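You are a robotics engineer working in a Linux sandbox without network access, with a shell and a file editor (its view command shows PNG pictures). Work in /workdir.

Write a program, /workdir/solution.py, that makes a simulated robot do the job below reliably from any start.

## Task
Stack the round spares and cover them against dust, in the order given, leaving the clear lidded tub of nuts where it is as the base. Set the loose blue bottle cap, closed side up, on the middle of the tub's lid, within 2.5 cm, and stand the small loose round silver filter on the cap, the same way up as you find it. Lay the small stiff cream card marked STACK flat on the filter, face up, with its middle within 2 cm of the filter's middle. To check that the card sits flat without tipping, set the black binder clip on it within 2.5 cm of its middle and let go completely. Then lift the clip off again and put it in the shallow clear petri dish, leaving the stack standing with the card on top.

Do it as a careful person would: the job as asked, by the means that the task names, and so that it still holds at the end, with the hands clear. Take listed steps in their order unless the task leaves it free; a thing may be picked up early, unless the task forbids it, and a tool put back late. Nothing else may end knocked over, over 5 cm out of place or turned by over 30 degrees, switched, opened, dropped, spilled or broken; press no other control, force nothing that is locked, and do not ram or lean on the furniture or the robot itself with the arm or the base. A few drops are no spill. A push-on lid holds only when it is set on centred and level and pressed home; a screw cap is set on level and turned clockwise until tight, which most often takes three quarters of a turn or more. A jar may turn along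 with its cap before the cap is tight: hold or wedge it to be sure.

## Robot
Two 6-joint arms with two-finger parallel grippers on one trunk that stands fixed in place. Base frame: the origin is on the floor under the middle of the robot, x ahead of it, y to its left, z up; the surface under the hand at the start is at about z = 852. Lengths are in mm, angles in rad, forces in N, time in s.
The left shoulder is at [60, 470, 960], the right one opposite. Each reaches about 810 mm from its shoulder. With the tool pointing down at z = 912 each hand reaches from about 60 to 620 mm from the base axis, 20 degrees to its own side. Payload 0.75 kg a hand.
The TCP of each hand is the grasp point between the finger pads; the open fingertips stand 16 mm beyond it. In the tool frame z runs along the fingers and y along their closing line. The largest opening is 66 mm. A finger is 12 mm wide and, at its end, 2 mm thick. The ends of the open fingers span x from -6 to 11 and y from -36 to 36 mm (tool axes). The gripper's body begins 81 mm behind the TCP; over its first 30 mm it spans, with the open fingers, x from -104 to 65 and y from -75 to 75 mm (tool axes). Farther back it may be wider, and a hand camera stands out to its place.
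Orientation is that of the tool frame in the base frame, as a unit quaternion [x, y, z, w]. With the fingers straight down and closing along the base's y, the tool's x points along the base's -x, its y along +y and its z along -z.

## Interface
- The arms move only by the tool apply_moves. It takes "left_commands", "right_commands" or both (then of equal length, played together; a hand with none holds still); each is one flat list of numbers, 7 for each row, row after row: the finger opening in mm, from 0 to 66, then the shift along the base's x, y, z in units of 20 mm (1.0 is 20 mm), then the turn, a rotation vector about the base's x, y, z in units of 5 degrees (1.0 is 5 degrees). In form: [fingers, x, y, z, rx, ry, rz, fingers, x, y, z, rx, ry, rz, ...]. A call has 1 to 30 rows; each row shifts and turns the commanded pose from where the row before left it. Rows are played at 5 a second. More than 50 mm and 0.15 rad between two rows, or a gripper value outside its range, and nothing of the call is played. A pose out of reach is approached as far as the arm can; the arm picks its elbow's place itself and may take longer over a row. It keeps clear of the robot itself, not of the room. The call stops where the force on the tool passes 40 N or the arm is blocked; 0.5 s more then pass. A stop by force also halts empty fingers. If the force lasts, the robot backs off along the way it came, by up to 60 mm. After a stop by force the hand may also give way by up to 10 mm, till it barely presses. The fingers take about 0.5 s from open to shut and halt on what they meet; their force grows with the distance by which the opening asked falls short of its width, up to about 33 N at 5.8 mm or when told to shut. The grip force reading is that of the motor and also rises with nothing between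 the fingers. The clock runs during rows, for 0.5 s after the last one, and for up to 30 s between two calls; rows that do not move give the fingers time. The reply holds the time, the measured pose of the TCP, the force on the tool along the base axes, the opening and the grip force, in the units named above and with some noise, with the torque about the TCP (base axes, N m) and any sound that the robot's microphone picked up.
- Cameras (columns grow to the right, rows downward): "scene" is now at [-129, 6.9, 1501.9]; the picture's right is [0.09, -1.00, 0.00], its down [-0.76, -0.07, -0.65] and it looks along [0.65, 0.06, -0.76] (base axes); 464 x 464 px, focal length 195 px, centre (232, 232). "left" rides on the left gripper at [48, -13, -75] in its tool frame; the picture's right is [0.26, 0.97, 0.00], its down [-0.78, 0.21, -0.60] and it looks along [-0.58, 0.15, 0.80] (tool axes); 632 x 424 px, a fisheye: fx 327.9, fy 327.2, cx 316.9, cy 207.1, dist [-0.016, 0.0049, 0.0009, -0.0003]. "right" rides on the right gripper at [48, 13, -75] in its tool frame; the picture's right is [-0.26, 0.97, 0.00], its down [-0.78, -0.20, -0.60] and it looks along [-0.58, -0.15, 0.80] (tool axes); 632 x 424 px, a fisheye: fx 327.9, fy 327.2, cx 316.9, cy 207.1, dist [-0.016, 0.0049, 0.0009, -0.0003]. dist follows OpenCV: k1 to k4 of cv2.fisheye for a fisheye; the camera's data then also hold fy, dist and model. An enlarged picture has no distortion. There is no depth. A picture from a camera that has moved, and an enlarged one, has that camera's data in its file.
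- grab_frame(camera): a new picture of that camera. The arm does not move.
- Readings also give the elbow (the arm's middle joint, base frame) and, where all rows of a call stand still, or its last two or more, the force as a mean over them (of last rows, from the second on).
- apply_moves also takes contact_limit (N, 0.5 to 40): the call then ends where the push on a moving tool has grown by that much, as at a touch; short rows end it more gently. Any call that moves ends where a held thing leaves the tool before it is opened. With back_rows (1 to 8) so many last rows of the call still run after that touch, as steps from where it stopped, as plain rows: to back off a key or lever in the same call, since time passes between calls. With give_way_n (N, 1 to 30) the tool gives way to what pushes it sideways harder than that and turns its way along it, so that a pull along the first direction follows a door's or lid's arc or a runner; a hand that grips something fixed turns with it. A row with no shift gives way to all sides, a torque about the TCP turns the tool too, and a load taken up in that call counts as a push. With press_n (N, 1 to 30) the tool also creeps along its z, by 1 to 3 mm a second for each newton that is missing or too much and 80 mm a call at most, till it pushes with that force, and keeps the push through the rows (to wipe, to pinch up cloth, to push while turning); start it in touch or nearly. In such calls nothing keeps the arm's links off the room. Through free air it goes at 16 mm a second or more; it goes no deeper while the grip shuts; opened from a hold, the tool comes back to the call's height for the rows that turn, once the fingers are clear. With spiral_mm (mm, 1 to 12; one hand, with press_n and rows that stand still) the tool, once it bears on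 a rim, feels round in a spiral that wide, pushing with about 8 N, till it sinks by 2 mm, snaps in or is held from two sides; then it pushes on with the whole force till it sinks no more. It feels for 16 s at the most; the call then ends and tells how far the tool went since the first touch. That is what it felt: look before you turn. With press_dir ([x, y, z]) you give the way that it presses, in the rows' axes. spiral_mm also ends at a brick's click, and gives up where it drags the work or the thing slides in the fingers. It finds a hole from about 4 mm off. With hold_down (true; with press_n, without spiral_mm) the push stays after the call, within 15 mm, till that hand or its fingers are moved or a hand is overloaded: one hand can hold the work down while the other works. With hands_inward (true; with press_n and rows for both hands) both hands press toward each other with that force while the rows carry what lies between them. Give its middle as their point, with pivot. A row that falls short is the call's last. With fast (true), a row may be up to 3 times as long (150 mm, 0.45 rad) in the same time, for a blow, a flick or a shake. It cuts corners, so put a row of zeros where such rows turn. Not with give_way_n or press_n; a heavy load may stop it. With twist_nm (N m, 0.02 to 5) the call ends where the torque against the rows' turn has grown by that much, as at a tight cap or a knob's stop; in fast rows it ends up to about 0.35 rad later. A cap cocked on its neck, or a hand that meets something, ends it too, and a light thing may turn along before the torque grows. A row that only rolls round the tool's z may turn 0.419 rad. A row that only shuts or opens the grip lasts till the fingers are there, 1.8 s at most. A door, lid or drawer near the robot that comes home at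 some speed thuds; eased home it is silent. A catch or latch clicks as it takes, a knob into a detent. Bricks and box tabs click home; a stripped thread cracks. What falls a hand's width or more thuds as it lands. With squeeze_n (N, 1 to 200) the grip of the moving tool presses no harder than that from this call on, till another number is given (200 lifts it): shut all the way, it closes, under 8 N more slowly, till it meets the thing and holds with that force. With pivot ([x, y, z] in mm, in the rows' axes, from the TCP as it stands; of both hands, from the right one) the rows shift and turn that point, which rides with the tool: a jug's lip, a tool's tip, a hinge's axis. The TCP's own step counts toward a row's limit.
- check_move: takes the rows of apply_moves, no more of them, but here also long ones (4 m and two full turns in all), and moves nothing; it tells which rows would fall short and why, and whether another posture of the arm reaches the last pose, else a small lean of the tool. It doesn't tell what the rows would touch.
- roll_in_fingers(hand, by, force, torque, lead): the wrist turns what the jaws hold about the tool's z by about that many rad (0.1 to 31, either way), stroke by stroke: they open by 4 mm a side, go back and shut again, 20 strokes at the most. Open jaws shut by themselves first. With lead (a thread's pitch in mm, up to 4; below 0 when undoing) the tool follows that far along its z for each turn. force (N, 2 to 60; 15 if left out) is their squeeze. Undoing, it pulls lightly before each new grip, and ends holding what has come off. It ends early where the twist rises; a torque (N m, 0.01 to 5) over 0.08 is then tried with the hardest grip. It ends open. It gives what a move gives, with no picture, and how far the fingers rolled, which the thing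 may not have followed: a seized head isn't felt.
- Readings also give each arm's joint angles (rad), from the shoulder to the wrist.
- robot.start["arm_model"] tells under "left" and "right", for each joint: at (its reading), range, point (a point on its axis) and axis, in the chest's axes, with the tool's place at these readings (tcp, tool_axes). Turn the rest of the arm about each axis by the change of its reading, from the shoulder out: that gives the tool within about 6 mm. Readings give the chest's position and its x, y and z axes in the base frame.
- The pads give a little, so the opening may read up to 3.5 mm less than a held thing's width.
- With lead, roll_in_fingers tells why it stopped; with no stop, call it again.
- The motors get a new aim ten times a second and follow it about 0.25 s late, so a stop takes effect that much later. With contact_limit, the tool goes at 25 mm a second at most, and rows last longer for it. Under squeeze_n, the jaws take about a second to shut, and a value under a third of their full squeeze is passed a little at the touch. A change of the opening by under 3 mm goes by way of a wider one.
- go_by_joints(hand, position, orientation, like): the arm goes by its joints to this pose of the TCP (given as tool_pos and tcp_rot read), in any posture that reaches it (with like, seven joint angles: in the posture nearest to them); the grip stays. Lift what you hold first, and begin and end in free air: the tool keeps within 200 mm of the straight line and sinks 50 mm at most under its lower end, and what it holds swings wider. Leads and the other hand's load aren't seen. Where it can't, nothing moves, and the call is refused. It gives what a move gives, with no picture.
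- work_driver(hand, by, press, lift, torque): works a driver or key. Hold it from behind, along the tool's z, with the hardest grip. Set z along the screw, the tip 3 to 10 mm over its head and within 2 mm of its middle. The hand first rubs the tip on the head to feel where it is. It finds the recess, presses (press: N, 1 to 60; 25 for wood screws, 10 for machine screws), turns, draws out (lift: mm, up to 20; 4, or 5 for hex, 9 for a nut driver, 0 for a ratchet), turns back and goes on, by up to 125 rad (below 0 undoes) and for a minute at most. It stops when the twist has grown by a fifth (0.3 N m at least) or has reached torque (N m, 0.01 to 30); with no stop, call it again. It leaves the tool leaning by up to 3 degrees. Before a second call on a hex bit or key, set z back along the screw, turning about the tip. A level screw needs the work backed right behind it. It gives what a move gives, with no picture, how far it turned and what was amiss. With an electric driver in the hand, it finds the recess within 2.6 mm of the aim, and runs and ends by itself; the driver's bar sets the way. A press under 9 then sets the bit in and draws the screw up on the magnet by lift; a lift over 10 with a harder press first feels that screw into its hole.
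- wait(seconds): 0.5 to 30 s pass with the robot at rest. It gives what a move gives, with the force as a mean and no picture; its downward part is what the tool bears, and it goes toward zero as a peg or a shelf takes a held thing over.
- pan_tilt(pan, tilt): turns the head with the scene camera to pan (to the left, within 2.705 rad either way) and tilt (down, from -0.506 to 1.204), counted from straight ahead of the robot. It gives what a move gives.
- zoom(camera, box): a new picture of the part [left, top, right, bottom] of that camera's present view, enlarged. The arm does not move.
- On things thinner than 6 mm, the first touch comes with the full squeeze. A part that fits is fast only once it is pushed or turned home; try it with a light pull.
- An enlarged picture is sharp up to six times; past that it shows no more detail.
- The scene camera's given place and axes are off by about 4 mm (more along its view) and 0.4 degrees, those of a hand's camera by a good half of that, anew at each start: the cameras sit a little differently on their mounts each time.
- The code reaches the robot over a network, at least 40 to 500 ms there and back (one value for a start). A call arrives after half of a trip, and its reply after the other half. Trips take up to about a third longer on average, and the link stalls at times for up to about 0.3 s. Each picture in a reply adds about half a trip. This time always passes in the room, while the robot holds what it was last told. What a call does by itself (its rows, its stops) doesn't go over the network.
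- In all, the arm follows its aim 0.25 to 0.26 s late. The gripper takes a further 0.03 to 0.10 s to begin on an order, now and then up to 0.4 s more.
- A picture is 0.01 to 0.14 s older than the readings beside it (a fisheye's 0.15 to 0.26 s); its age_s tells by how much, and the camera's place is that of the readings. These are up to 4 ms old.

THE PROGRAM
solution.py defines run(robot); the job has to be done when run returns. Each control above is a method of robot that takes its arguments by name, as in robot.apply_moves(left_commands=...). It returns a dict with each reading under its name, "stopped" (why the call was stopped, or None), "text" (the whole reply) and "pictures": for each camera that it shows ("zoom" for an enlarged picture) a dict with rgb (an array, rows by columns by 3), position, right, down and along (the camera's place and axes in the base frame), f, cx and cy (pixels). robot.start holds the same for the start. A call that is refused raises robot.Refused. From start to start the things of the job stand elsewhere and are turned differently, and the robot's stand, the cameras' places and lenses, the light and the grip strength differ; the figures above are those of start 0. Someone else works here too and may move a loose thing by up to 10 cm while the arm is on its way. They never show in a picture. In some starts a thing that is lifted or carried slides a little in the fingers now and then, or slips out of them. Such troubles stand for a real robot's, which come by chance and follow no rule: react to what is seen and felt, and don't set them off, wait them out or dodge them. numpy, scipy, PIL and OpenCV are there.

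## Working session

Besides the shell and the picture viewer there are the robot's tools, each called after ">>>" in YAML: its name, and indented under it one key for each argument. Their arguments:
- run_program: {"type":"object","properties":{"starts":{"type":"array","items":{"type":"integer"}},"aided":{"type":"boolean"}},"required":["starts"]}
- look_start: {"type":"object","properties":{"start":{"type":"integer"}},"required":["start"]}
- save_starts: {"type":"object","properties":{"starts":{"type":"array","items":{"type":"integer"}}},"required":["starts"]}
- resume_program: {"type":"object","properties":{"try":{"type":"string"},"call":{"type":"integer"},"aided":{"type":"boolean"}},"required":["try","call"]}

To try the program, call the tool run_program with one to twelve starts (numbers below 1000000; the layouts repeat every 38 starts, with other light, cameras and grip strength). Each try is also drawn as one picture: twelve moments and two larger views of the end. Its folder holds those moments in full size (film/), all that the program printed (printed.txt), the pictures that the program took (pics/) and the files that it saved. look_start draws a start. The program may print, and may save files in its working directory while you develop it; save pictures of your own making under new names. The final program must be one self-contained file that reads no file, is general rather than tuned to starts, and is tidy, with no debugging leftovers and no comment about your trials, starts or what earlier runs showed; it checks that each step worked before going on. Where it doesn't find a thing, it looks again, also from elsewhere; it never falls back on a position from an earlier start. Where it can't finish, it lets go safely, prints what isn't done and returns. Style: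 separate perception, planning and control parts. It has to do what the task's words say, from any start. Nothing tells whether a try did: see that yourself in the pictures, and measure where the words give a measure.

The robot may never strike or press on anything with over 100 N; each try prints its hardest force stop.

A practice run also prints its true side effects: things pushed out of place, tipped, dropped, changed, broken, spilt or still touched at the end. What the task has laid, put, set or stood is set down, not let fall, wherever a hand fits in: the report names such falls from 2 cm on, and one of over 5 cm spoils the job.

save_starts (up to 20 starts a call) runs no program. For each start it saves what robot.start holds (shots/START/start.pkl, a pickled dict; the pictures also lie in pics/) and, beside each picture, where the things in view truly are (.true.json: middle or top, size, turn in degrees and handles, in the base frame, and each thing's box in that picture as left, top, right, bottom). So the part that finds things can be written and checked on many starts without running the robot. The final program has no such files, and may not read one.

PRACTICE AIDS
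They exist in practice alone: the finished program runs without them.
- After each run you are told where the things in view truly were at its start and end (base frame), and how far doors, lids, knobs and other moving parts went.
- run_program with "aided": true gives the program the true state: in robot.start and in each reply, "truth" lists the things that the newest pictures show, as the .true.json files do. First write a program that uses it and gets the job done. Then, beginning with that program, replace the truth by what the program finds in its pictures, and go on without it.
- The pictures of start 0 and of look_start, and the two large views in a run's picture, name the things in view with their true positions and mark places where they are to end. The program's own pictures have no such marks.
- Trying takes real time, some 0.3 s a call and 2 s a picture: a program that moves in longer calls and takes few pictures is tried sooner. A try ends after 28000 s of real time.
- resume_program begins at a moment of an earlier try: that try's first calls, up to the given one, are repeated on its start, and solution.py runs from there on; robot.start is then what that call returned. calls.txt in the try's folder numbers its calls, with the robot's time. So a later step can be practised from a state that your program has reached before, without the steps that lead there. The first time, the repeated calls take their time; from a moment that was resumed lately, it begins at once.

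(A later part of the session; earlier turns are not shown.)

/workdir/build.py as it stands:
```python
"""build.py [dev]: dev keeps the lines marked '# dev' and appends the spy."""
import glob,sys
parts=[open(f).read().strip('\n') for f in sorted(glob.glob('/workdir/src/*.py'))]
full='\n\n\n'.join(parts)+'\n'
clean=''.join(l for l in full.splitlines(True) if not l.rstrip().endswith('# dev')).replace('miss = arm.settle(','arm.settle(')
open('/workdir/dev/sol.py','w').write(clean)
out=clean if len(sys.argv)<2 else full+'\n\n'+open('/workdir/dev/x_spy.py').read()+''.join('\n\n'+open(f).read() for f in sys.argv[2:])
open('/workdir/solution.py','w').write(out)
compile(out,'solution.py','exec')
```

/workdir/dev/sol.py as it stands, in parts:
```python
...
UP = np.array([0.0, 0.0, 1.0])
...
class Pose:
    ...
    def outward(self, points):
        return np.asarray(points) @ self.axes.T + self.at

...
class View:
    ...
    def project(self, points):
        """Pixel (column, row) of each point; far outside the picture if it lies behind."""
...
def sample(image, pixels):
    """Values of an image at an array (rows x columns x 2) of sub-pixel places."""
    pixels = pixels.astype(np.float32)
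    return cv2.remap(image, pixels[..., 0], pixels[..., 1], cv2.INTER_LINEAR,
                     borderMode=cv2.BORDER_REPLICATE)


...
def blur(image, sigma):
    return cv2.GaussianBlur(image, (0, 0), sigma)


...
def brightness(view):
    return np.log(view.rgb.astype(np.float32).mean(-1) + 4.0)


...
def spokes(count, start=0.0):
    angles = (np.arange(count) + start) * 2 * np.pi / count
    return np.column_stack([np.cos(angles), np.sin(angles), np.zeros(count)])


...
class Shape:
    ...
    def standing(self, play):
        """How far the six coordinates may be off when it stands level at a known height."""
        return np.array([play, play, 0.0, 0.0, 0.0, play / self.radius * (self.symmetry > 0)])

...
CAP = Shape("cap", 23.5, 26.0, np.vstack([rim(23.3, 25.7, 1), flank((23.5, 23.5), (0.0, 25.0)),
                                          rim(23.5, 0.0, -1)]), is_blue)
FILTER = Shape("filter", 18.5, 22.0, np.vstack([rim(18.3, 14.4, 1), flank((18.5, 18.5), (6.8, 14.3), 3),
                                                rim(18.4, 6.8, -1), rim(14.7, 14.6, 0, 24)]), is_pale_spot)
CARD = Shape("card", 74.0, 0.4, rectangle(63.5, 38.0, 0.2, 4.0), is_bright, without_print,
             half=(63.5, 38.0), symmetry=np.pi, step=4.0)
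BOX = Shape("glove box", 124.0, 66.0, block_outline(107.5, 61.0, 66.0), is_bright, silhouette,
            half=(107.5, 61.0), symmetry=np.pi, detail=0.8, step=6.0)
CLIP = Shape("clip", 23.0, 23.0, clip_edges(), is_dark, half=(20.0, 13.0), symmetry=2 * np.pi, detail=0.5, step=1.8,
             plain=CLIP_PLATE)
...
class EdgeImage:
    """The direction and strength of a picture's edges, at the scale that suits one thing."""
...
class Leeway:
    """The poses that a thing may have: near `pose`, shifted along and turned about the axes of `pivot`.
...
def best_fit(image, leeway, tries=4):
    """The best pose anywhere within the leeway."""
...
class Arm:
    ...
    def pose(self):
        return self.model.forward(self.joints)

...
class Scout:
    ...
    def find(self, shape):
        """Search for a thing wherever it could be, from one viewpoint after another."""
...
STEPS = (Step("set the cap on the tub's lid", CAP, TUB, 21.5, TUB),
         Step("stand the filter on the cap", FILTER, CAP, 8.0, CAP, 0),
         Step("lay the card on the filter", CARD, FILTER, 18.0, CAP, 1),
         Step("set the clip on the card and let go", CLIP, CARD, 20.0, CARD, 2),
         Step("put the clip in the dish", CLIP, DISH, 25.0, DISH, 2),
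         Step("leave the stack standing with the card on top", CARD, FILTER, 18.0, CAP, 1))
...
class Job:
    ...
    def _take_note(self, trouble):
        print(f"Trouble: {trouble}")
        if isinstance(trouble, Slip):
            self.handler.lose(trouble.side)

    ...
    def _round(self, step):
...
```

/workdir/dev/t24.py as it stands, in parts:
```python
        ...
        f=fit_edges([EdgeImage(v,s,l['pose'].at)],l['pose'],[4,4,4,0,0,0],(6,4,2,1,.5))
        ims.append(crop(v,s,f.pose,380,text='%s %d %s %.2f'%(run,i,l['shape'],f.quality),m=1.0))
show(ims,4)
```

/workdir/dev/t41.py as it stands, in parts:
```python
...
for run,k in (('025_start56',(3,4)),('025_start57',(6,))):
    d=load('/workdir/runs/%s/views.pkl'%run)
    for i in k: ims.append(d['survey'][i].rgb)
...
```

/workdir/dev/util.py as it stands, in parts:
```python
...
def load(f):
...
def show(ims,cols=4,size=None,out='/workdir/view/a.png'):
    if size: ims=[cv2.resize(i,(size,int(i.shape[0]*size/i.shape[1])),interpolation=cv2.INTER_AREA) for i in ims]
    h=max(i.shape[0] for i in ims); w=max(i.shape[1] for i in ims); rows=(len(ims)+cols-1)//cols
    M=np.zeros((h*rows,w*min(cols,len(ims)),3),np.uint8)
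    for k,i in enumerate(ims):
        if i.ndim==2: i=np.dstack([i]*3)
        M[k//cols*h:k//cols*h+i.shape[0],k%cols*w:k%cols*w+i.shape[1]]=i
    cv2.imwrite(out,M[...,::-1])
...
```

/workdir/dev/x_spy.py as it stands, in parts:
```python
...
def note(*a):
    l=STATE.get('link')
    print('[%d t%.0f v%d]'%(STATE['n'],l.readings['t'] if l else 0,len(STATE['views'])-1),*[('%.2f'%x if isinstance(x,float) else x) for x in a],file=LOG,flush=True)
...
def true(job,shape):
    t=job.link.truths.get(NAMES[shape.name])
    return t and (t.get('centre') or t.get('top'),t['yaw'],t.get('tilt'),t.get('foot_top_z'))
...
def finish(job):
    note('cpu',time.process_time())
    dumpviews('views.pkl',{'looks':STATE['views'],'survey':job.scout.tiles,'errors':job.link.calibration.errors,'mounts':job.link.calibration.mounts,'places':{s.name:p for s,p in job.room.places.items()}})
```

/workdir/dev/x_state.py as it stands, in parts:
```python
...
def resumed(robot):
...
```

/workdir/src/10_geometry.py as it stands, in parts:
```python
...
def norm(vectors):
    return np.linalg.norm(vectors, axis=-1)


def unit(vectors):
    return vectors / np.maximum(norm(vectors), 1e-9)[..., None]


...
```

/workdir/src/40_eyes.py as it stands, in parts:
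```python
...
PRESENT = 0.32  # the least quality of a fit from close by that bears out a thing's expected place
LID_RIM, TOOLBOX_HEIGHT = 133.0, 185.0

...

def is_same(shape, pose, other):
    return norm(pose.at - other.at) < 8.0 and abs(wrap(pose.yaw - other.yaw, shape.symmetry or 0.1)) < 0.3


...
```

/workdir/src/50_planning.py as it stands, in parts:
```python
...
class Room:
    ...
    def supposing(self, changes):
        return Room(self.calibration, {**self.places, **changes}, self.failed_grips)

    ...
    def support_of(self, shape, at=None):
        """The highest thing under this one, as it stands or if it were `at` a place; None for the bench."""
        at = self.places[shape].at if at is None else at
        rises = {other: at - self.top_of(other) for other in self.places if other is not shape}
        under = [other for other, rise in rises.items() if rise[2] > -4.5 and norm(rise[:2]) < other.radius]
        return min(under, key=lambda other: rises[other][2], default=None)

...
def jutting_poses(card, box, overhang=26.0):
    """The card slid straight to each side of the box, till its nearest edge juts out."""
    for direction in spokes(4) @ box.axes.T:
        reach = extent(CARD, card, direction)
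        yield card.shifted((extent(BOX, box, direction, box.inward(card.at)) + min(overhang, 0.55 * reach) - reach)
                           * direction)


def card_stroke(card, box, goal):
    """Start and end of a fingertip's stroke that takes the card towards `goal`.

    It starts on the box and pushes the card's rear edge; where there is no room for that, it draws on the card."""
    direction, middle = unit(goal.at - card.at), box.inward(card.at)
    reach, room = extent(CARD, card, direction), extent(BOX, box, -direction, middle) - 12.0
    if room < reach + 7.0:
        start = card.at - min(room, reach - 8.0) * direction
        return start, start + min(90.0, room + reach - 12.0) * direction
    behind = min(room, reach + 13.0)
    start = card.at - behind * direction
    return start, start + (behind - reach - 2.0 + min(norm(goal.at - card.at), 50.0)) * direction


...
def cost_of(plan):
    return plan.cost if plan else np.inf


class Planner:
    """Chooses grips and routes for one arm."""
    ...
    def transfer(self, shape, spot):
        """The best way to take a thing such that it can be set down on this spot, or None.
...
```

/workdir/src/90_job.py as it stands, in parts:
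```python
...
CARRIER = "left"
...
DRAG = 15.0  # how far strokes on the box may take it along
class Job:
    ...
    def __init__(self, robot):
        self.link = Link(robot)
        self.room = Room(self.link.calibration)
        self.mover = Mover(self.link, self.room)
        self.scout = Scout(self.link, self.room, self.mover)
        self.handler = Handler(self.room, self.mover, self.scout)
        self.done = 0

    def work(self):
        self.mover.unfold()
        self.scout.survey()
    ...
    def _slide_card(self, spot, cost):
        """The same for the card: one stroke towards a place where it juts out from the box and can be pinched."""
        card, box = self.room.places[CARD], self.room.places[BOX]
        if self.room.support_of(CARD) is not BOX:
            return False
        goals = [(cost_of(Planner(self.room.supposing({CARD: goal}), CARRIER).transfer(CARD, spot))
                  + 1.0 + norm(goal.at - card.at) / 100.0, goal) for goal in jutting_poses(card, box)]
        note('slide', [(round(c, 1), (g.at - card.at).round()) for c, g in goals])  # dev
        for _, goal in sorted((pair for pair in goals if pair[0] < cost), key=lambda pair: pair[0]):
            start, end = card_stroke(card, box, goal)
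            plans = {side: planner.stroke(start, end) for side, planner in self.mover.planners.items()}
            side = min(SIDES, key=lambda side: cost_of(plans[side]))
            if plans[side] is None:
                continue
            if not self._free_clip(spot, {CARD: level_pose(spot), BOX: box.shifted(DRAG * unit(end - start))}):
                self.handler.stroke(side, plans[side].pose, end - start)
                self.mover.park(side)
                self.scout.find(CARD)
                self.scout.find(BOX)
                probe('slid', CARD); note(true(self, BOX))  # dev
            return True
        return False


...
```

```bash
cd /workdir; cat dev/mkres.py; cat dev/x13.py; grep -n "TIP\b\|PINCH =" src/10_geometry.py | head
```

```text
from t9 import *
d=load('/workdir/runs/'+sys.argv[1]+'/views.pkl')
open('x_state.py','w').write('ERRORS=%r\nPLACES=%r\n'%(d['errors'].tolist(),{k:(p.at.tolist(),float(p.yaw)) for k,p in d['places'].items()})+'''
def resumed(robot):
    pics={c:robot.grab_frame(camera=c)['pictures'][c] for c in ('scene','left','right')}
    start=dict(robot.wait(seconds=0.5)); start['pictures']=pics
    class R:
        def __getattr__(self,n): return start if n=='start' else getattr(robot,n)
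    job=Job(R()); spy(job); c=job.link.calibration; c.errors=np.array(ERRORS); c.scene_pose=Link._pose(pics['scene'])
    for s in (TUB,CAP,FILTER,CARD,BOX,CLIP,DISH):
        if s.name in PLACES: job.scout.record(s,level_pose(*PLACES[s.name]))
    for a in job.mover.arms.values(): a.swing(a.joints)
    return job
def tp(job,s):
    job.scout.eyes.tile('scene',np.array([400,-250,900.]),200)
    t=true(job,s); return level_pose([t[0][0],t[0][1],918 if s is CARD else 852],D(t[1]))
''')
def run(robot):
    global SQUEEZE
    job=resumed(robot); arm=job.mover.arms['left']; arm.opening=66.; room=job.room
    for s in (CAP,FILTER,CARD,CLIP): room.places.pop(s)
    job.scout.record(CAP,tp(job,CAP)); job.scout.record(FILTER,tp(job,FILTER)); job.mover.exits['left']=66.,raised(arm.pose,45.)
    job.mover.park('left'); job.scout.last_seen[CLIP]=np.array([553.,-28.,852.]); job.scout.find(CLIP)
    def tr(s):
        job.link.close_up('scene',arm.pose.at+90*spokes(8)); t=true(job,s); return float((np.array(t[0])-arm.pose.outward(PINCH))[2].round(1)),t[2],t[0]
    def hz(): return float(job.mover.loads['left'].grip.hand.outward(TIP)[2].round(1))
    for k,(s,SQUEEZE,spot) in enumerate(PLAN):
        job.mover.park('left'); P=job.mover.planners['left']; z=[]
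        try: job.scout.locate(s)
        except Trouble as m: print(m); break
        p0=room.places[s].at.round()
        try:
            job.handler.take('left',s,cheapest(P._picks(s))); p=arm.pose; z.append(hz()); w=arm.width
            for j in range(2):
                arm.straight(p.shifted([-30.*(1-j%2),0,110.*(1-j%2)]),30.0); job.handler._check_load('left'); z.append(hz())
            job.handler.set_down('left',P.place(s,job.mover.loads['left'].grip,np.r_[spot,room.bench]).pose)
            print(k,s.name,SQUEEZE,w,z)
        except Mishap as m:
            print(k,s.name,SQUEEZE,z,m,p0,tr(s)); job.handler.lose('left')
        except AttributeError: break
PLAN=[(CLIP,200.,(420.,290.)),(CLIP,16.,(420.,290.))]*12
170:PINCH = np.array([2.5, 0.0, 12.0])  # where the fingertips meet
171:TIP = np.array([8.0, 0.0, 16.0])  # the corner of the shut fingertips that is lowest when they slant
```

```bash
cd /workdir; python3 - <<'E'
def sub(f,a,b,n=1):
    s=open(f).read(); assert s.count(a)==n,(f,a,s.count(a)); open(f,'w').write(s.replace(a,b))
f='src/90_job.py'
sub(f,'''        self.done = 0

''','''        self.done = 0
        self.drags = [np.zeros(3)]  # how each stroke has moved the box

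''')
sub(f,'''        """The same for the card: one stroke towards a place where it juts out from the box and can be pinched."""
        card, box = self.room.places[CARD], self.room.places[BOX]
        if self.room.support_of(CARD) is not BOX:
            return False
        goals = [(cost_of(Planner(self.room.supposing({CARD: goal}), CARRIER).transfer(CARD, spot))
                  + 1.0 + norm(goal.at - card.at) / 100.0, goal) for goal in jutting_poses(card, box)]
''','''        """The same for the card: one stroke towards a place where it juts out from the box and can be pinched."""
        def effort(shift):  # strokes that take the box ever farther the same way are shunned
            return 1.0 + norm(shift) / 100.0 + max(0.0, sum(self.drags) @ unit(shift) - DRAG) ** 2 / 100.0

        card, box = self.room.places[CARD], self.room.places[BOX]
        if self.room.support_of(CARD) is not BOX:
            return False
        goals = [(cost_of(Planner(self.room.supposing({CARD: goal}), CARRIER).transfer(CARD, spot))
                  + effort(goal.at - card.at), goal) for goal in jutting_poses(card, box)]
''')
sub(f,'card_stroke(card, box, goal)','card_stroke(card, box, goal, min(norm(self.drags[-1]), 10.0))')
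sub(f,'''                self.scout.find(BOX)
''','''                self.scout.find(BOX)
                self.drags.append(self.room.places[BOX].at - box.at)
''')
sub(f,"note(true(self, BOX))","note(true(self, BOX), self.drags[-1])")
f='src/50_planning.py'
sub(f,'''def card_stroke(card, box, goal):
    """Start and end of a fingertip's stroke that takes the card towards `goal`.
''','''def card_stroke(card, box, goal, drag):
    """Start and end of a fingertip's stroke that takes the card towards `goal`, if the box goes along by `drag`.
''')
sub(f,'''(behind - reach - 2.0 + min(norm(goal.at - card.at), 50.0))''','''(behind - reach - 2.0 + min(norm(goal.at - card.at), 50.0) + drag)''')
E
python3 build.py dev; grep -n "^def unit" -A3 src/10_geometry.py
```

```text
34:def unit(vectors):
35-    return vectors / np.maximum(norm(vectors), 1e-9)[..., None]
36-
37-
```

>>> run_program:
  starts: [133,95,75,48]
  aided: true

```text
start 133: the program ran to its end; ended at 520 s after 255 calls; force stops 0; side effects: none; picture: runs/046_start133/film.png
truly, at the start (base frame, mm): cap middle [600.0, 250.0, 865.0], turned -90.0 degrees; tub lid middle [677.0, 127.0, 973.0], turned -168.0 degrees; spare filter middle [531.0, 305.0, 863.0], turned -85.0 degrees; sample card middle [420.0, -205.0, 918.0], turned -90.0 degrees; binder clip middle [476.0, -68.0, 858.0], turned -23.0 degrees; weighing dish top [447.0, 173.0, 856.0], turned 20.0 degrees; petri dish middle [447.0, 173.0, 859.0], turned 20.0 degrees; box of nitrile gloves middle [420.0, -270.0, 885.0], turned -90.0 degrees; clip jaw middle [476.0, -68.0, 864.0], turned to -0.0 degrees (shut 0.0, open 35.0); mains connector middle [554.0, -61.0, 860.0], turned 0.0 degrees; tool drawer middle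 [443.0, 220.0, 719.0], slid to 0.0 (shut 0.0, open 360.0); tub of tube nuts middle [677.0, 127.0, 911.0], turned -168.0 degrees; tube nut middle [658.0, 123.0, 862.0], turned -168.0 degrees; result slip middle [547.0, -290.0, 852.0], its own corners [[522.0, -210.0, 852.0], [522.0, -370.0, 852.0], [572.0, -370.0, 853.0], [572.0, -210.0, 852.0]], 100% lying open; tube nut middle [675.0, 108.0, 862.0], turned -145.0 degrees; left toolbox latch middle [582.0, -389.0, 991.0], turned to -0.0 degrees (shut 0.0, open 100.0)
truly, at the end (base frame, mm): cap middle [666.0, 134.0, 987.0], turned -120.0 degrees; tub lid middle [677.0, 127.0, 973.0], turned -168.0 degrees; spare filter middle [665.0, 135.0, 1011.0], turned -123.0 degrees; sample card middle [660.0, 135.0, 1023.0], turned -62.0 degrees; binder clip middle [452.0, 166.0, 862.0], turned 29.0 degrees; weighing dish top [448.0, 174.0, 856.0], turned 20.0 degrees; box of nitrile gloves middle [420.0, -270.0, 885.0], turned -90.0 degrees; left toolbox latch middle [582.0, -389.0, 991.0], turned to -0.0 degrees (shut 0.0, open 100.0); right lid latch middle [298.0, 685.0, 978.0], turned to 90.0 degrees (shut 0.0, open 90.0); mains adaptor middle [554.0, -436.0, 873.0], turned -90.0 degrees; clip jaw middle [452.0, 167.0, 868.0], turned to -0.0 degrees (shut 0.0, open 35.0)
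truly, parts that move: clip jaw turns from 0 (shut) to 35 (open) degrees: -0 at the start, -0 to -0 on the way, -0 at the end; tool drawer slides from 0 (shut) to 360 (open) mm: 0 at the start, 0 to 0 on the way, 0 at the end; left toolbox latch turns from 0 (shut) to 100 (open) degrees: -0 at the start, -0 to -0 on the way, -0 at the end; right lid latch turns from 0 (shut) to 90 (open) degrees: 90 at the start, 90 to 90 on the way, 90 at the end; toolbox lid turns from 0 (shut) to 105 (open) degrees: -0 at the start, -0 to -0 on the way, -0 at the end; toolbox handle turns from 0 (shut) to 95 (open) degrees: -0 at the start, -0 to -0 on the way, -0 at the end; right toolbox latch turns from 0 (shut) to 100 (open) degrees: -0 at the start, -0 to -0 on the way, -0 at the end
Done: set the cap on the tub's lid (12 mm off the middle)
Done: stand the filter on the cap (1 mm off the middle)
Done: lay the card on the filter (5 mm off the middle)
Trouble: the clip is not where it was
Done: set the clip on the card and let go (10 mm off the middle)
Done: put the clip in the dish (7 mm off the middle)
Done: leave the stack standing with the card on top (6 mm off the middle)
The stack stands with the card on top, and the clip is in the dish.

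start 95: the program ran to its end; ended at 458 s after 225 calls; force stops 0; side effects: none; picture: runs/046_start95/film.png
truly, at the start (base frame, mm): cap middle [600.0, 250.0, 865.0], turned -90.0 degrees; tub lid middle [677.0, 127.0, 973.0], turned -168.0 degrees; spare filter middle [531.0, 305.0, 863.0], turned -85.0 degrees; sample card middle [420.0, -205.0, 918.0], turned -90.0 degrees; binder clip middle [476.0, -68.0, 858.0], turned -23.0 degrees; weighing dish top [447.0, 173.0, 856.0], turned 20.0 degrees; pump button middle [274.0, 747.0, 1042.0], slid to -0.0 (shut 0.0, open 2.0); read key middle [293.0, 805.0, 1128.0], slid to -0.0 (shut 0.0, open 2.0); right lid latch middle [298.0, 685.0, 978.0], turned to 90.0 degrees (shut 0.0, open 90.0); span key middle [294.0, 842.0, 1128.0], slid to -0.0 (shut 0.0, open 2.0); print button middle [275.0, 842.0, 1042.0], slid to -0.0 (shut 0.0, open 2.0); printer flap middle [273.0, 795.0, 985.0], turned to 0.0 degrees (shut 0.0, open 80.0); zero key middle [294.0, 879.0, 1128.0], slid to -0.0 (shut 0.0, open 2.0); power button middle [275.0, 813.0, 914.0], slid to -0.0 (shut 0.0, open 2.0); analyser lid middle [330.0, 932.0, 1181.0], turned to 183.5 degrees (shut 0.0, open 184.0); box of nitrile gloves middle [420.0, -270.0, 885.0], turned -90.0 degrees
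truly, at the end (base frame, mm): cap middle [667.0, 134.0, 987.0], turned -128.0 degrees; tub lid middle [676.0, 127.0, 973.0], turned -168.0 degrees; spare filter middle [665.0, 136.0, 1011.0], turned -69.0 degrees; sample card middle [663.0, 136.0, 1023.0], turned -61.0 degrees; binder clip middle [449.0, 169.0, 862.0], turned 27.0 degrees; weighing dish top [447.0, 173.0, 856.0], turned 20.0 degrees; box of nitrile gloves middle [420.0, -270.0, 885.0], turned -90.0 degrees; left toolbox latch middle [582.0, -389.0, 991.0], turned to -0.0 degrees (shut 0.0, open 100.0); right lid latch middle [298.0, 685.0, 978.0], turned to 90.0 degrees (shut 0.0, open 90.0); clip jaw middle [449.0, 170.0, 868.0], turned to -0.0 degrees (shut 0.0, open 35.0); mains adaptor middle [554.0, -436.0, 873.0], turned -90.0 degrees; petri dish middle [447.0, 173.0, 859.0], turned 20.0 degrees
truly, parts that move: pump button slides from 0 (shut) to 2 (open) mm: -0 at the start, -0 to -0 on the way, -0 at the end; read key slides from 0 (shut) to 2 (open) mm: -0 at the start, -0 to -0 on the way, -0 at the end; right lid latch turns from 0 (shut) to 90 (open) degrees: 90 at the start, 90 to 90 on the way, 90 at the end; span key slides from 0 (shut) to 2 (open) mm: -0 at the start, -0 to -0 on the way, -0 at the end; print button slides from 0 (shut) to 2 (open) mm: -0 at the start, -0 to -0 on the way, -0 at the end; printer flap turns from 0 (shut) to 80 (open) degrees: 0 at the start, 0 to 0 on the way, 0 at the end; zero key slides from 0 (shut) to 2 (open) mm: -0 at the start, -0 to -0 on the way, -0 at the end; power button slides from 0 (shut) to 2 (open) mm: -0 at the start, -0 to -0 on the way, -0 at the end
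Done: set the cap on the tub's lid (11 mm off the middle)
Done: stand the filter on the cap (3 mm off the middle)
Done: lay the card on the filter (2 mm off the middle)
Done: set the clip on the card and let go (4 mm off the middle)
Done: put the clip in the dish (3 mm off the middle)
Done: leave the stack standing with the card on top (2 mm off the middle)
The stack stands with the card on top, and the clip is in the dish.

start 75: the program ran to its end; ended at 452 s after 206 calls; force stops 0; side effects: none; picture: runs/046_start75/film.png
truly, at the start (base frame, mm): cap middle [550.0, 200.0, 865.0], turned -90.0 degrees; tub lid middle [491.0, 71.0, 973.0], turned -7.0 degrees; spare filter middle [363.0, 318.0, 863.0], turned -114.0 degrees; sample card middle [370.0, -255.0, 918.0], turned -90.0 degrees; binder clip middle [392.0, -142.0, 858.0], turned -111.0 degrees; weighing dish top [346.0, 151.0, 856.0], turned -42.0 degrees; read key middle [243.0, 755.0, 1128.0], slid to -0.0 (shut 0.0, open 2.0); span key middle [244.0, 792.0, 1128.0], slid to -0.0 (shut 0.0, open 2.0); pump button middle [224.0, 697.0, 1042.0], slid to -0.0 (shut 0.0, open 2.0); print button middle [225.0, 792.0, 1042.0], slid to -0.0 (shut 0.0, open 2.0); analyser lid middle [280.0, 882.0, 1181.0], turned to 183.5 degrees (shut 0.0, open 184.0); printer flap middle [223.0, 745.0, 985.0], turned to 0.0 degrees (shut 0.0, open 80.0); right lid latch middle [248.0, 635.0, 978.0], turned to 90.0 degrees (shut 0.0, open 90.0); clip jaw middle [392.0, -143.0, 864.0], turned to -0.0 degrees (shut 0.0, open 35.0); power button middle [225.0, 763.0, 914.0], slid to -0.0 (shut 0.0, open 2.0); box of nitrile gloves middle [370.0, -320.0, 885.0], turned -90.0 degrees
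truly, at the end (base frame, mm): cap middle [492.0, 70.0, 987.0], turned -90.0 degrees; tub lid middle [489.0, 74.0, 973.0], turned -6.0 degrees; spare filter middle [489.0, 72.0, 1011.0], turned -161.0 degrees; sample card middle [490.0, 73.0, 1023.0], turned -74.0 degrees; binder clip middle [347.0, 151.0, 862.0], turned -105.0 degrees; weighing dish top [346.0, 151.0, 856.0], turned -42.0 degrees; left toolbox latch middle [532.0, -439.0, 991.0], turned to -0.0 degrees (shut 0.0, open 100.0); box of nitrile gloves middle [370.0, -320.0, 885.0], turned -90.0 degrees; right lid latch middle [248.0, 635.0, 978.0], turned to 90.0 degrees (shut 0.0, open 90.0); tube cap middle [588.0, 468.0, 953.0], turned -90.0 degrees; clip jaw middle [347.0, 151.0, 868.0], turned to -0.0 degrees (shut 0.0, open 35.0); tube cap middle [588.0, 510.0, 953.0], turned -90.0 degrees; result slip middle [497.0, -340.0, 852.0], its own corners [[472.0, -260.0, 852.0], [472.0, -420.0, 852.0], [522.0, -420.0, 853.0], [522.0, -260.0, 852.0]], 100% lying open; mains adaptor middle [504.0, -486.0, 873.0], turned -90.0 degrees; petri dish middle [346.0, 151.0, 859.0], turned -42.0 degrees; printer roll middle [512.0, 500.0, 864.0], turned -90.0 degrees
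truly, parts that move: read key slides from 0 (shut) to 2 (open) mm: -0 at the start, -0 to -0 on the way, -0 at the end; span key slides from 0 (shut) to 2 (open) mm: -0 at the start, -0 to -0 on the way, -0 at the end; pump button slides from 0 (shut) to 2 (open) mm: -0 at the start, -0 to -0 on the way, -0 at the end; print button slides from 0 (shut) to 2 (open) mm: -0 at the start, -0 to -0 on the way, -0 at the end; analyser lid turns from 0 (shut) to 184 (open) degrees: 183.5 at the start, 183.5 to 183.5 on the way, 183.5 at the end; printer flap turns from 0 (shut) to 80 (open) degrees: 0 at the start, 0 to 0 on the way, 0 at the end; right lid latch turns from 0 (shut) to 90 (open) degrees: 90 at the start, 90 to 90 on the way, 90 at the end; clip jaw turns from 0 (shut) to 35 (open) degrees: -0 at the start, -0 to -0 on the way, -0 at the end
Done: set the cap on the tub's lid (2 mm off the middle)
Done: stand the filter on the cap (3 mm off the middle)
Done: lay the card on the filter (1 mm off the middle)
Done: set the clip on the card and let go (3 mm off the middle)
Done: put the clip in the dish (1 mm off the middle)
Done: leave the stack standing with the card on top (1 mm off the middle)
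The stack stands with the card on top, and the clip is in the dish.

start 48: the program ran to its end; ended at 484 s after 242 calls; force stops 0; side effects: none; picture: runs/046_start48/film.png
truly, at the start (base frame, mm): cap middle [550.0, 250.0, 865.0], turned -90.0 degrees; tub lid middle [617.0, 95.0, 973.0], turned -118.0 degrees; spare filter middle [457.0, 140.0, 863.0], turned 115.0 degrees; sample card middle [370.0, -205.0, 918.0], turned -90.0 degrees; binder clip middle [389.0, -108.0, 858.0], turned -60.0 degrees; weighing dish top [274.0, 181.0, 856.0], turned 143.0 degrees; pump button middle [224.0, 747.0, 1042.0], slid to -0.0 (shut 0.0, open 2.0); print button middle [225.0, 842.0, 1042.0], slid to -0.0 (shut 0.0, open 2.0); right lid latch middle [248.0, 685.0, 978.0], turned to 90.0 degrees (shut 0.0, open 90.0); printer flap middle [223.0, 795.0, 985.0], turned to 0.0 degrees (shut 0.0, open 80.0); analyser lid middle [280.0, 932.0, 1181.0], turned to 183.5 degrees (shut 0.0, open 184.0); clip jaw middle [390.0, -108.0, 864.0], turned to -0.0 degrees (shut 0.0, open 35.0); box of nitrile gloves middle [370.0, -270.0, 885.0], turned -90.0 degrees; power button middle [225.0, 813.0, 914.0], slid to -0.0 (shut 0.0, open 2.0); mains connector middle [504.0, -61.0, 860.0], turned 0.0 degrees; dust cap middle [221.0, 946.0, 916.0], turned -91.0 degrees
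truly, at the end (base frame, mm): cap middle [618.0, 96.0, 987.0], turned -121.0 degrees; tub lid middle [617.0, 95.0, 973.0], turned -118.0 degrees; spare filter middle [618.0, 95.0, 1011.0], turned 101.0 degrees; sample card middle [613.0, 95.0, 1023.0], turned -60.0 degrees; binder clip middle [276.0, 178.0, 862.0], turned 8.0 degrees; weighing dish top [274.0, 181.0, 856.0], turned 143.0 degrees; left toolbox latch middle [532.0, -389.0, 991.0], turned to -0.0 degrees (shut 0.0, open 100.0); box of nitrile gloves middle [370.0, -270.0, 885.0], turned -90.0 degrees; right lid latch middle [248.0, 685.0, 978.0], turned to 90.0 degrees (shut 0.0, open 90.0); clip jaw middle [276.0, 179.0, 868.0], turned to -0.0 degrees (shut 0.0, open 35.0); mains adaptor middle [504.0, -436.0, 873.0], turned -90.0 degrees; petri dish middle [274.0, 181.0, 859.0], turned 143.0 degrees; toolbox lid middle [629.0, -510.0, 1020.0], turned to -0.0 degrees (shut 0.0, open 105.0); right toolbox latch middle [542.0, -629.0, 991.0], turned to -0.0 degrees (shut 0.0, open 100.0); toolbox handle middle [648.0, -509.0, 1033.0], turned to -0.0 degrees (shut 0.0, open 95.0); result slip middle [497.0, -290.0, 852.0], its own corners [[472.0, -210.0, 852.0], [472.0, -370.0, 852.0], [522.0, -370.0, 853.0], [522.0, -210.0, 852.0]], 100% lying open
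truly, parts that move: pump button slides from 0 (shut) to 2 (open) mm: -0 at the start, -0 to -0 on the way, -0 at the end; print button slides from 0 (shut) to 2 (open) mm: -0 at the start, -0 to -0 on the way, -0 at the end; right lid latch turns from 0 (shut) to 90 (open) degrees: 90 at the start, 90 to 90 on the way, 90 at the end; printer flap turns from 0 (shut) to 80 (open) degrees: 0 at the start, 0 to 0 on the way, 0 at the end; analyser lid turns from 0 (shut) to 184 (open) degrees: 183.5 at the start, 183.5 to 183.5 on the way, 183.5 at the end; clip jaw turns from 0 (shut) to 35 (open) degrees: -0 at the start, -0 to 0.3 on the way, -0 at the end; power button slides from 0 (shut) to 2 (open) mm: -0 at the start, -0 to -0 on the way, -0 at the end; left toolbox latch turns from 0 (shut) to 100 (open) degrees: -0 at the start, -0 to -0 on the way, -0 at the end
Done: set the cap on the tub's lid (5 mm off the middle)
Done: stand the filter on the cap (1 mm off the middle)
Done: lay the card on the filter (5 mm off the middle)
Done: set the clip on the card and let go (9 mm off the middle)
Done: put the clip in the dish (2 mm off the middle)
Done: leave the stack standing with the card on top (6 mm off the middle)
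The stack stands with the card on top, and the clip is in the dish.
```

```bash
cd /workdir/dev; python3 mkres.py 045_start133; cat > x14.py <<'E'
def run(robot):
    job=resumed(robot); room=job.room
    for s in (CARD,CLIP,BOX): room.places.pop(s)
    job.scout.last_seen[CARD]=np.array([410.,-262.,918.]); job.scout.last_seen[CLIP]=np.array([441.,-50.,852.])
    for s in (CARD,BOX,CLIP): job.scout.find(s)
    job.done=2
    try:
        for _ in range(12):
            try: job._round(STEPS[job.done])
            except Mishap as m: job._take_note(m); note('MISHAP',m)
            if job.done==3: break
    finally: finish(job)
E
cd ..; python3 build.py dev dev/x_state.py dev/x14.py; sed -n 158,168p runs/045_start133/calls.txt | tr '\n' ';'
```

```text
158 311.4 s apply_moves;159 311.7 s zoom;160 313.2 s apply_moves;161 316.1 s apply_moves;162 321.2 s apply_moves;163 321.5 s zoom;164 322.0 s zoom;165 322.5 s zoom;166 324.6 s zoom;167 328.3 s apply_moves;168 334.0 s apply_moves;
```

>>> resume_program:
  try: "045_start133"
  call: 165
  aided: true

```text
start 133: the program ran to its end; ended at 506 s after 85 calls; force stops 0; side effects: none; picture: runs/047_start133/film.png
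truly, at the start (base frame, mm): cap middle [600.0, 250.0, 865.0], turned -90.0 degrees; tub lid middle [677.0, 127.0, 973.0], turned -168.0 degrees; spare filter middle [531.0, 305.0, 863.0], turned -85.0 degrees; sample card middle [420.0, -205.0, 918.0], turned -90.0 degrees; binder clip middle [476.0, -68.0, 858.0], turned -23.0 degrees; weighing dish top [447.0, 173.0, 856.0], turned 20.0 degrees; petri dish middle [447.0, 173.0, 859.0], turned 20.0 degrees; box of nitrile gloves middle [420.0, -270.0, 885.0], turned -90.0 degrees; clip jaw middle [476.0, -68.0, 864.0], turned to -0.0 degrees (shut 0.0, open 35.0); mains connector middle [554.0, -61.0, 860.0], turned 0.0 degrees; tool drawer middle [443.0, 220.0, 719.0], slid to 0.0 (shut 0.0, open 360.0); tub of tube nuts middle [677.0, 127.0, 911.0], turned -168.0 degrees; tube nut middle [658.0, 123.0, 862.0], turned -168.0 degrees; result slip middle [547.0, -290.0, 852.0], its own corners [[522.0, -210.0, 852.0], [522.0, -370.0, 852.0], [572.0, -370.0, 853.0], [572.0, -210.0, 852.0]], 100% lying open; tube nut middle [675.0, 108.0, 862.0], turned -145.0 degrees; left toolbox latch middle [582.0, -389.0, 991.0], turned to -0.0 degrees (shut 0.0, open 100.0)
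truly, at the end (base frame, mm): cap middle [662.0, 135.0, 987.0], turned -120.0 degrees; tub lid middle [675.0, 128.0, 973.0], turned -168.0 degrees; spare filter middle [664.0, 133.0, 1011.0], turned -72.0 degrees; sample card middle [662.0, 133.0, 1023.0], turned -52.0 degrees; binder clip middle [439.0, -39.0, 858.0], turned 9.0 degrees; weighing dish top [447.0, 173.0, 856.0], turned 20.0 degrees; left toolbox latch middle [582.0, -389.0, 991.0], turned to -0.0 degrees (shut 0.0, open 100.0); box of nitrile gloves middle [421.0, -259.0, 885.0], turned -91.0 degrees; right lid latch middle [298.0, 685.0, 978.0], turned to 90.0 degrees (shut 0.0, open 90.0); mains adaptor middle [554.0, -436.0, 873.0], turned -90.0 degrees
truly, parts that move: clip jaw turns from 0 (shut) to 35 (open) degrees: -0 at the start, -0 to -0 on the way, -0 at the end; tool drawer slides from 0 (shut) to 360 (open) mm: 0 at the start, 0 to 0 on the way, 0 at the end; left toolbox latch turns from 0 (shut) to 100 (open) degrees: -0 at the start, -0 to -0 on the way, -0 at the end; right lid latch turns from 0 (shut) to 90 (open) degrees: 90 at the start, 90 to 90 on the way, 90 at the end; toolbox lid turns from 0 (shut) to 105 (open) degrees: -0 at the start, -0 to -0 on the way, -0 at the end; toolbox handle turns from 0 (shut) to 95 (open) degrees: -0 at the start, -0 to -0 on the way, -0 at the end; right toolbox latch turns from 0 (shut) to 100 (open) degrees: -0 at the start, -0 to -0 on the way, -0 at the end
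Done: lay the card on the filter (2 mm off the middle)
```

```bash
cd /workdir; python3 build.py; grep -A1 -E "TRUE slid|pressed" runs/047_start133/log.txt | grep -vE '^--' | sed -E "s/\('filter.*//; s/^\[[^]]*\] //" | cut -c1-140; cd dev; cat looks.py; ls ../runs/033_start87/ | head
```

```text
pressed right [2.58 0.98 4.57] [ 0.3 61.   0. ]
dragged [ 1.09 60.87  5.49]
TRUE slid ('card', ([405.0, -226.0, 918.0], -86.0, 0, [918.0, 918.0])) 
([420.0, -265.0, 885.0], -90.0, 0, [852.0, 918.0]) [-0.1  4.8  0. ]
pressed right [ 3.31 -1.27  4.37] [ 0.56 46.42  0.  ]
dragged [ 2.89 42.28  5.04]
TRUE slid ('card', ([405.0, -196.0, 918.0], -86.0, 0, [918.0, 918.0])) 
([421.0, -259.0, 885.0], -91.0, 0, [852.0, 918.0]) [1.24 7.07 0.  ]
from t9 import *
SH['glove box']=BOX
d=load('/workdir/runs/'+sys.argv[1]+'/views.pkl'); L=d['looks']; idx=[int(a) for a in sys.argv[2:]] or range(len(L)); ims=[]
for i in idx:
    l=L[i]; v=l['view']; s=SH[l['shape']]
    im=draw(v,dots=[edges_of(v,s,l['pose'])],gamma=.8)
    if v.hidden is not None: cv2.drawContours(im,cv2.findContours(v.hidden.astype(np.uint8),0,1)[0],-1,(0,255,0),1)
    im=cv2.resize(im,(380,380),interpolation=cv2.INTER_AREA); cv2.putText(im,'%d %s %s'%(i,v.camera,s.name),(3,14),0,.5,(255,255,0),1,cv2.LINE_AA); ims.append(im)
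show(ims,4)
calls.txt
film
film.png
log.txt
pics
printed.txt
solution.py
views.pkl
```

```bash
cd /workdir; python3 - <<'E'
import glob,re,os
n=0
for d in sorted(glob.glob('runs/0*')):
    k=int(d[5:8])
    if k<20 or k in (29,31,32,34,35,36,37,38,39,40,41,44,47): continue
    n+=1
    P=open(d+'/printed.txt').read() if os.path.exists(d+'/printed.txt') else ''
    L=open(d+'/log.txt').read().splitlines() if os.path.exists(d+'/log.txt') else []
    out=[]
    for i,l in enumerate(L):
        if 'MISHAP' in l and 'lost' in l:
            out.append(re.sub(r"\) \('.*",'',L[i+1].split('TRUE mishap')[-1])[:80] if i+1<len(L) else '?')
    if out or 'lost' in P or 'Stopped' in P: print(d[5:],out,'|',[l[:60] for l in P.splitlines() if l.startswith('Stopped')])
print(n)
E
```

```text
020_start18 [" ('clip', ([323.0, 21.0, 862.0], -12.0, 0, [856.0, 868.0])"] | []
020_start5 [" ('clip', ([546.0, 125.0, 1029.0], 35.0, 0, [1022.0, 1035.0])"] | []
022_start48 [] | ['Stopped: no hand can bring the clip to the card']
025_start52 [" ('filter', ([323.0, 156.0, 866.0], -25.0, 163, [848.0, 884.0])"] | ['Stopped: the filter cannot be found']
025_start55 [] | ['Stopped: the left arm was stopped: stopped in row 5 (left ha']
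025_start56 [] | ['Stopped: the card cannot be found']
025_start57 [] | ['Stopped: the tub cannot be found']
028_start55 [" ('clip', ([490.0, -72.0, 867.0], 68.0, 19, [855.0, 880.0])", " ('clip', ([466.0, -88.0, 869.0], -119.0, 135, [850.0, 888.0])"] | ['Stopped: no hand can bring the clip to the dish']
028_start69 [] | ['Stopped: the card cannot be found']
028_start71 [] | ['Stopped: no hand can bring the card to the filter']
030_start78 [] | ['Stopped: no hand can bring the clip to the card']
033_start87 [" ('filter', ([620.0, 409.0, 863.0], -49.0, 180, [852.0, 874.0])"] | []
033_start89 [] | ['Stopped: the card cannot be found']
033_start97 [" ('clip', ([345.0, 115.0, 862.0], 136.0, 0, [856.0, 868.0])"] | []
042_start102 [] | ['Stopped: the card cannot be found']
045_start102 [" ('clip', ([519.0, -118.0, 858.0], -87.0, 0, [852.0, 864.0])"] | []
045_start132 [" ('clip', ([475.0, -42.0, 865.0], -174.0, 145, [847.0, 883.0])"] | []
96
```

```bash
cd /workdir/dev; python3 - <<'E'
from t9 import *
ims=[]
for run in ('033_start87','045_start133','045_start128'):
    L=load('/workdir/runs/%s/views.pkl'%run)['looks']
    idx=[i for i,l in enumerate(L) if l['shape']=='filter']
    print(run,[(i,L[i]['view'].camera[0],L[i]['truth'].get('spare filter',{}).get('tilt')) for i in idx])
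    for i in idx[:16 if run=='033_start87' else 4]:
        v=L[i]['view']; p=L[i]['pose']; c=v.project(p.at+14*UP); r=int(30*v.focal[0]/norm(p.at-v.pose.at))
        im=cv2.getRectSubPix(v.rgb,(2*r,2*r),tuple(map(float,c))); im=cv2.resize(im,(240,240),interpolation=cv2.INTER_CUBIC)
        cv2.putText(im,'%s %d %s'%(run[-3:],i,v.camera),(3,14),0,.5,(255,255,0),1,cv2.LINE_AA); ims.append(im)
show(ims,6)
E
```

```text
033_start87 [(2, 's', 0), (20, 's', 0), (22, 'l', 0), (23, 'l', 0), (24, 's', 180), (25, 's', 180), (27, 'l', 180), (28, 'l', 180), (29, 's', 177), (30, 'l', 177), (32, 'l', 173), (34, 'l', 179), (35, 's', 178), (36, 's', 180), (38, 's', 180)]
045_start133 [(2, 's', 0), (21, 's', 0), (23, 'l', 0), (24, 'l', 0), (25, 's', 3), (26, 'l', 3), (28, 'l', 15), (30, 'l', 8), (31, 's', 2), (32, 's', 0), (34, 's', 0), (42, 's', 0), (53, 's', 0), (61, 's', 0), (69, 's', 0), (76, 's', 0), (84, 's', 0), (91, 's', 0)]
045_start128 [(2, 's', 0), (20, 's', 0), (22, 'l', 0), (23, 'l', 0), (24, 's', 4), (25, 'l', 4), (27, 'l', 13), (29, 'l', 5), (30, 's', 1), (31, 's', 0), (33, 's', 0)]
```

View /workdir/view/a.png

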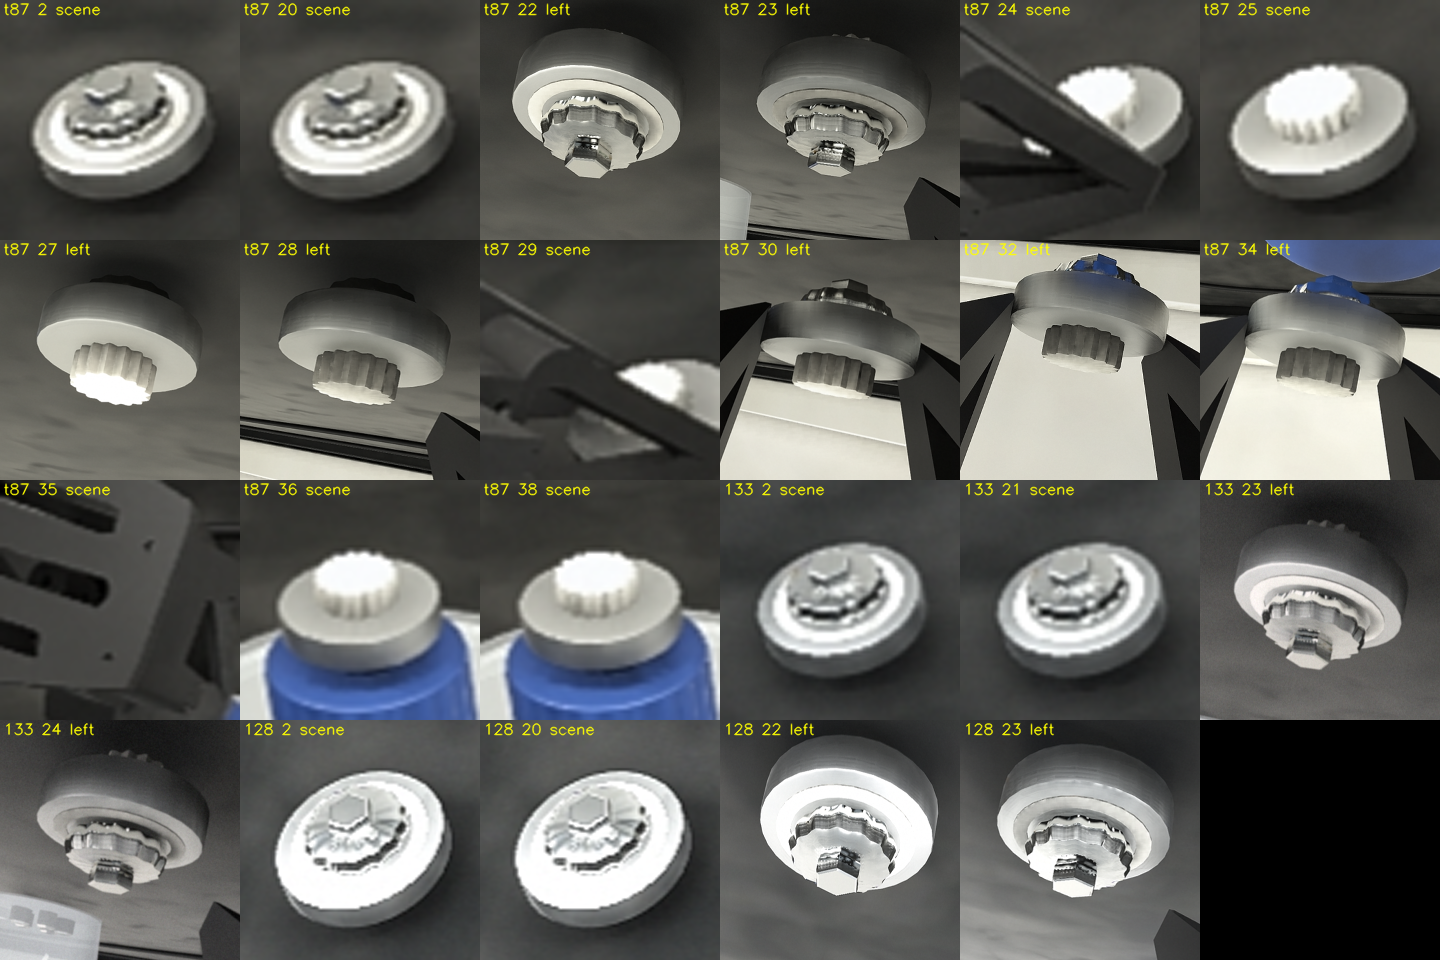

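```bash
cd /workdir/dev; cat > t70.py <<'E'
from t9 import *
import glob,os
def mottle(view,pose,shape):
    top=np.vstack([share*shape.radius*spokes(16,share*5) for share in (0.1,0.17,0.24,0.3,0.36)])+shape.height*UP
    sh=sample(blur(brightness(view),0.8),view.project(pose.outward(top))[None])
    return np.ptp(np.percentile(sh,(5,95)))
up=[];dn=[];cap=[]
for f in sorted(glob.glob('/workdir/runs/0[2-4]*/views.pkl')):
    run=f.split('/')[-2]
    if int(run[:3])<25: continue
    try: L=load(f)['looks']
    except Exception as e: continue
    k=0
    for i,l in enumerate(L):
        if l['shape']!='filter' or l['view'].camera!='scene': continue
        t=l['truth'].get('spare filter'); 
        if not t or t['foot_top_z'][0]>856 and t['foot_top_z'][0]<995 or (t['tilt']>1 and t['tilt']<179): continue
        if norm(np.array(t['centre'])-l['pose'].at-11*UP)>6: continue
        if min(norm(h.at-l['pose'].at) for h in l['hand'].values())<150: continue
        c=l['truth'].get('sample card')
        if c and c['centre'][2]>1000: continue
        if t['tilt']<2:
            k+=1
            if k not in (1,3): continue
        fit=best_fit(EdgeImage(l['view'],FILTER,l['pose'].at),Leeway(l['pose'],FILTER.standing(3.5)))
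        (up if t['tilt']<2 else dn).append((round(float(mottle(l['view'],fit.pose,FILTER)),3),run,i))
print(len(up),sorted(up)[:10],np.median([u[0] for u in up])); print(len(dn),sorted(dn)[-8:])
E
timeout 550 python3 t70.py; grep -n "^def brightness" -A3 ../src/*.py
```

```text
87 [(0.281, '028_start55', 2), (0.286, '033_start93', 2), (0.328, '045_start135', 2), (0.359, '025_start59', 13), (0.359, '030_start82', 2), (0.417, '033_start88', 2), (0.432, '025_start48', 13), (0.441, '028_start56', 32), (0.443, '045_start132', 2), (0.452, '033_start89', 2)] 0.731
0 []
../src/20_calibration.py:43:def brightness(view):
../src/20_calibration.py-44-    return np.log(view.rgb.astype(np.float32).mean(-1) + 4.0)
../src/20_calibration.py-45-
../src/20_calibration.py-46-
```

```bash
cd /workdir/dev; cat > t71.py <<'E'
from t9 import *
import glob,os
exec(open('t70.py').read().split('up=[]')[0].split('import glob,os')[1])
for run in ['033_start87','025_start52']+['%03d_start87'%k for k in range(34,40)]:
    f='/workdir/runs/%s/views.pkl'%run
    if not os.path.exists(f): print(run,'none'); continue
    L=load(f)['looks']; out=[]
    for i,l in enumerate(L):
        t=l['truth'].get('spare filter')
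        if l['shape']!='filter' or l['view'].camera!='scene' or not t or t['tilt']<160: continue
        fit=best_fit(EdgeImage(l['view'],FILTER,l['pose'].at),Leeway(l['pose'],FILTER.standing(3.5)))
        out.append((i,t['tilt'],round(float(fit.quality),2),round(float(mottle(l['view'],fit.pose,FILTER)),3)))
    print(run,out)
E
python3 t71.py
```

```text
033_start87 [(24, 180, 0.39, 1.172), (25, 180, 0.68, 0.016), (29, 177, 0.23, 1.373), (35, 178, 0.0, 0.83), (36, 180, 0.64, 0.095), (38, 180, 0.62, 0.075)]
025_start52 [(19, 163, 0.0, 1.246), (22, 163, 0.32, 0.084), (23, 163, 0.32, 0.08), (24, 163, 0.3, 0.056)]
034_start87 none
035_start87 none
036_start87 none
037_start87 none
038_start87 none
039_start87 none
```

```bash
cd /workdir; python3 - <<'E'
def sub(f,a,b,n=1):
    s=open(f).read(); assert s.count(a)==n,(f,a,s.count(a)); open(f,'w').write(s.replace(a,b))
f='src/40_eyes.py'
sub(f,'''LID_RIM, TOOLBOX_HEIGHT''','''TOP_FACE = {CAP: 18.0, FILTER: 6.7}  # the radius of the part of its top by which a thing's two ends are told apart
LID_RIM, TOOLBOX_HEIGHT''')
sub(f,'''def is_same(''','''def top_mottle(view, shape, pose):
    """How much the shade varies over the middle of a round thing's top."""
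    spots = np.vstack([share * TOP_FACE[shape] * spokes(16, 2.0 * share) for share in np.linspace(0.28, 1.0, 5)])
    shades = sample(blur(brightness(view), 0.8), view.project(pose.outward(spots + shape.height * UP))[None])
    return np.ptp(np.percentile(shades, (5, 95)))


def is_same(''')
E
python3 build.py; cd dev; cat > t72.py <<'E'
from t9 import *
import glob,os
R={'cap':[], 'filter':[]}
for f in sorted(glob.glob('/workdir/runs/0[2-4]*/views.pkl')):
    run=f.split('/')[-2]
    if int(run[:3])<25: continue
    try: L=load(f)['looks']
    except Exception as e: continue
    for name,s,tn in (('cap',CAP,'cap'),('filter',FILTER,'spare filter')):
        k=0
        for i,l in enumerate(L):
            if l['shape']!=name or l['view'].camera!='scene': continue
            t=l['truth'].get(tn)
            if not t or t['tilt']>1 or norm(np.array(t['centre'])-l['pose'].at-s.height/2*UP)>6: continue
            if min(norm(h.at-l['pose'].at) for h in l['hand'].values())<150: continue
            o=l['truth'].get('spare filter' if s is CAP else 'sample card')
            if o and o['centre'][2]>1000: continue
            k+=1
            if k not in (1,3): continue
            fit=best_fit(EdgeImage(l['view'],s,l['pose'].at),Leeway(l['pose'],s.standing(3.5)))
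            R[name].append((round(float(top_mottle(l['view'],s,fit.pose)),3),run,i))
for n,u in R.items(): print(n,len(u),sorted(u)[:3],sorted(u)[-6:])
L=load('/workdir/runs/033_start87/views.pkl')['looks']
for i in (25,36,38):
    l=L[i]; print(top_mottle(l['view'],FILTER,best_fit(EdgeImage(l['view'],FILTER,l['pose'].at),Leeway(l['pose'],FILTER.standing(3.5))).pose))
E
timeout 560 python3 t72.py
```

```text
cap 84 [(0.007, '045_start129', 1), (0.009, '045_start140', 1), (0.009, '046_start75', 20)] [(0.031, '033_start92', 21), (0.032, '046_start48', 22), (0.034, '028_start61', 23), (0.035, '030_start83', 1), (0.037, '030_start82', 1), (0.529, '028_start63', 1)]
filter 87 [(0.285, '028_start55', 2), (0.302, '033_start93', 2), (0.312, '045_start135', 2)] [(1.232, '045_start102', 33), (1.245, '028_start64', 36), (1.435, '033_start95', 33), (1.523, '030_start79', 31), (1.586, '030_start83', 37), (1.596, '045_start135', 35)]
0.02391684055328369
0.09815766811370885
0.10212306976318342
```

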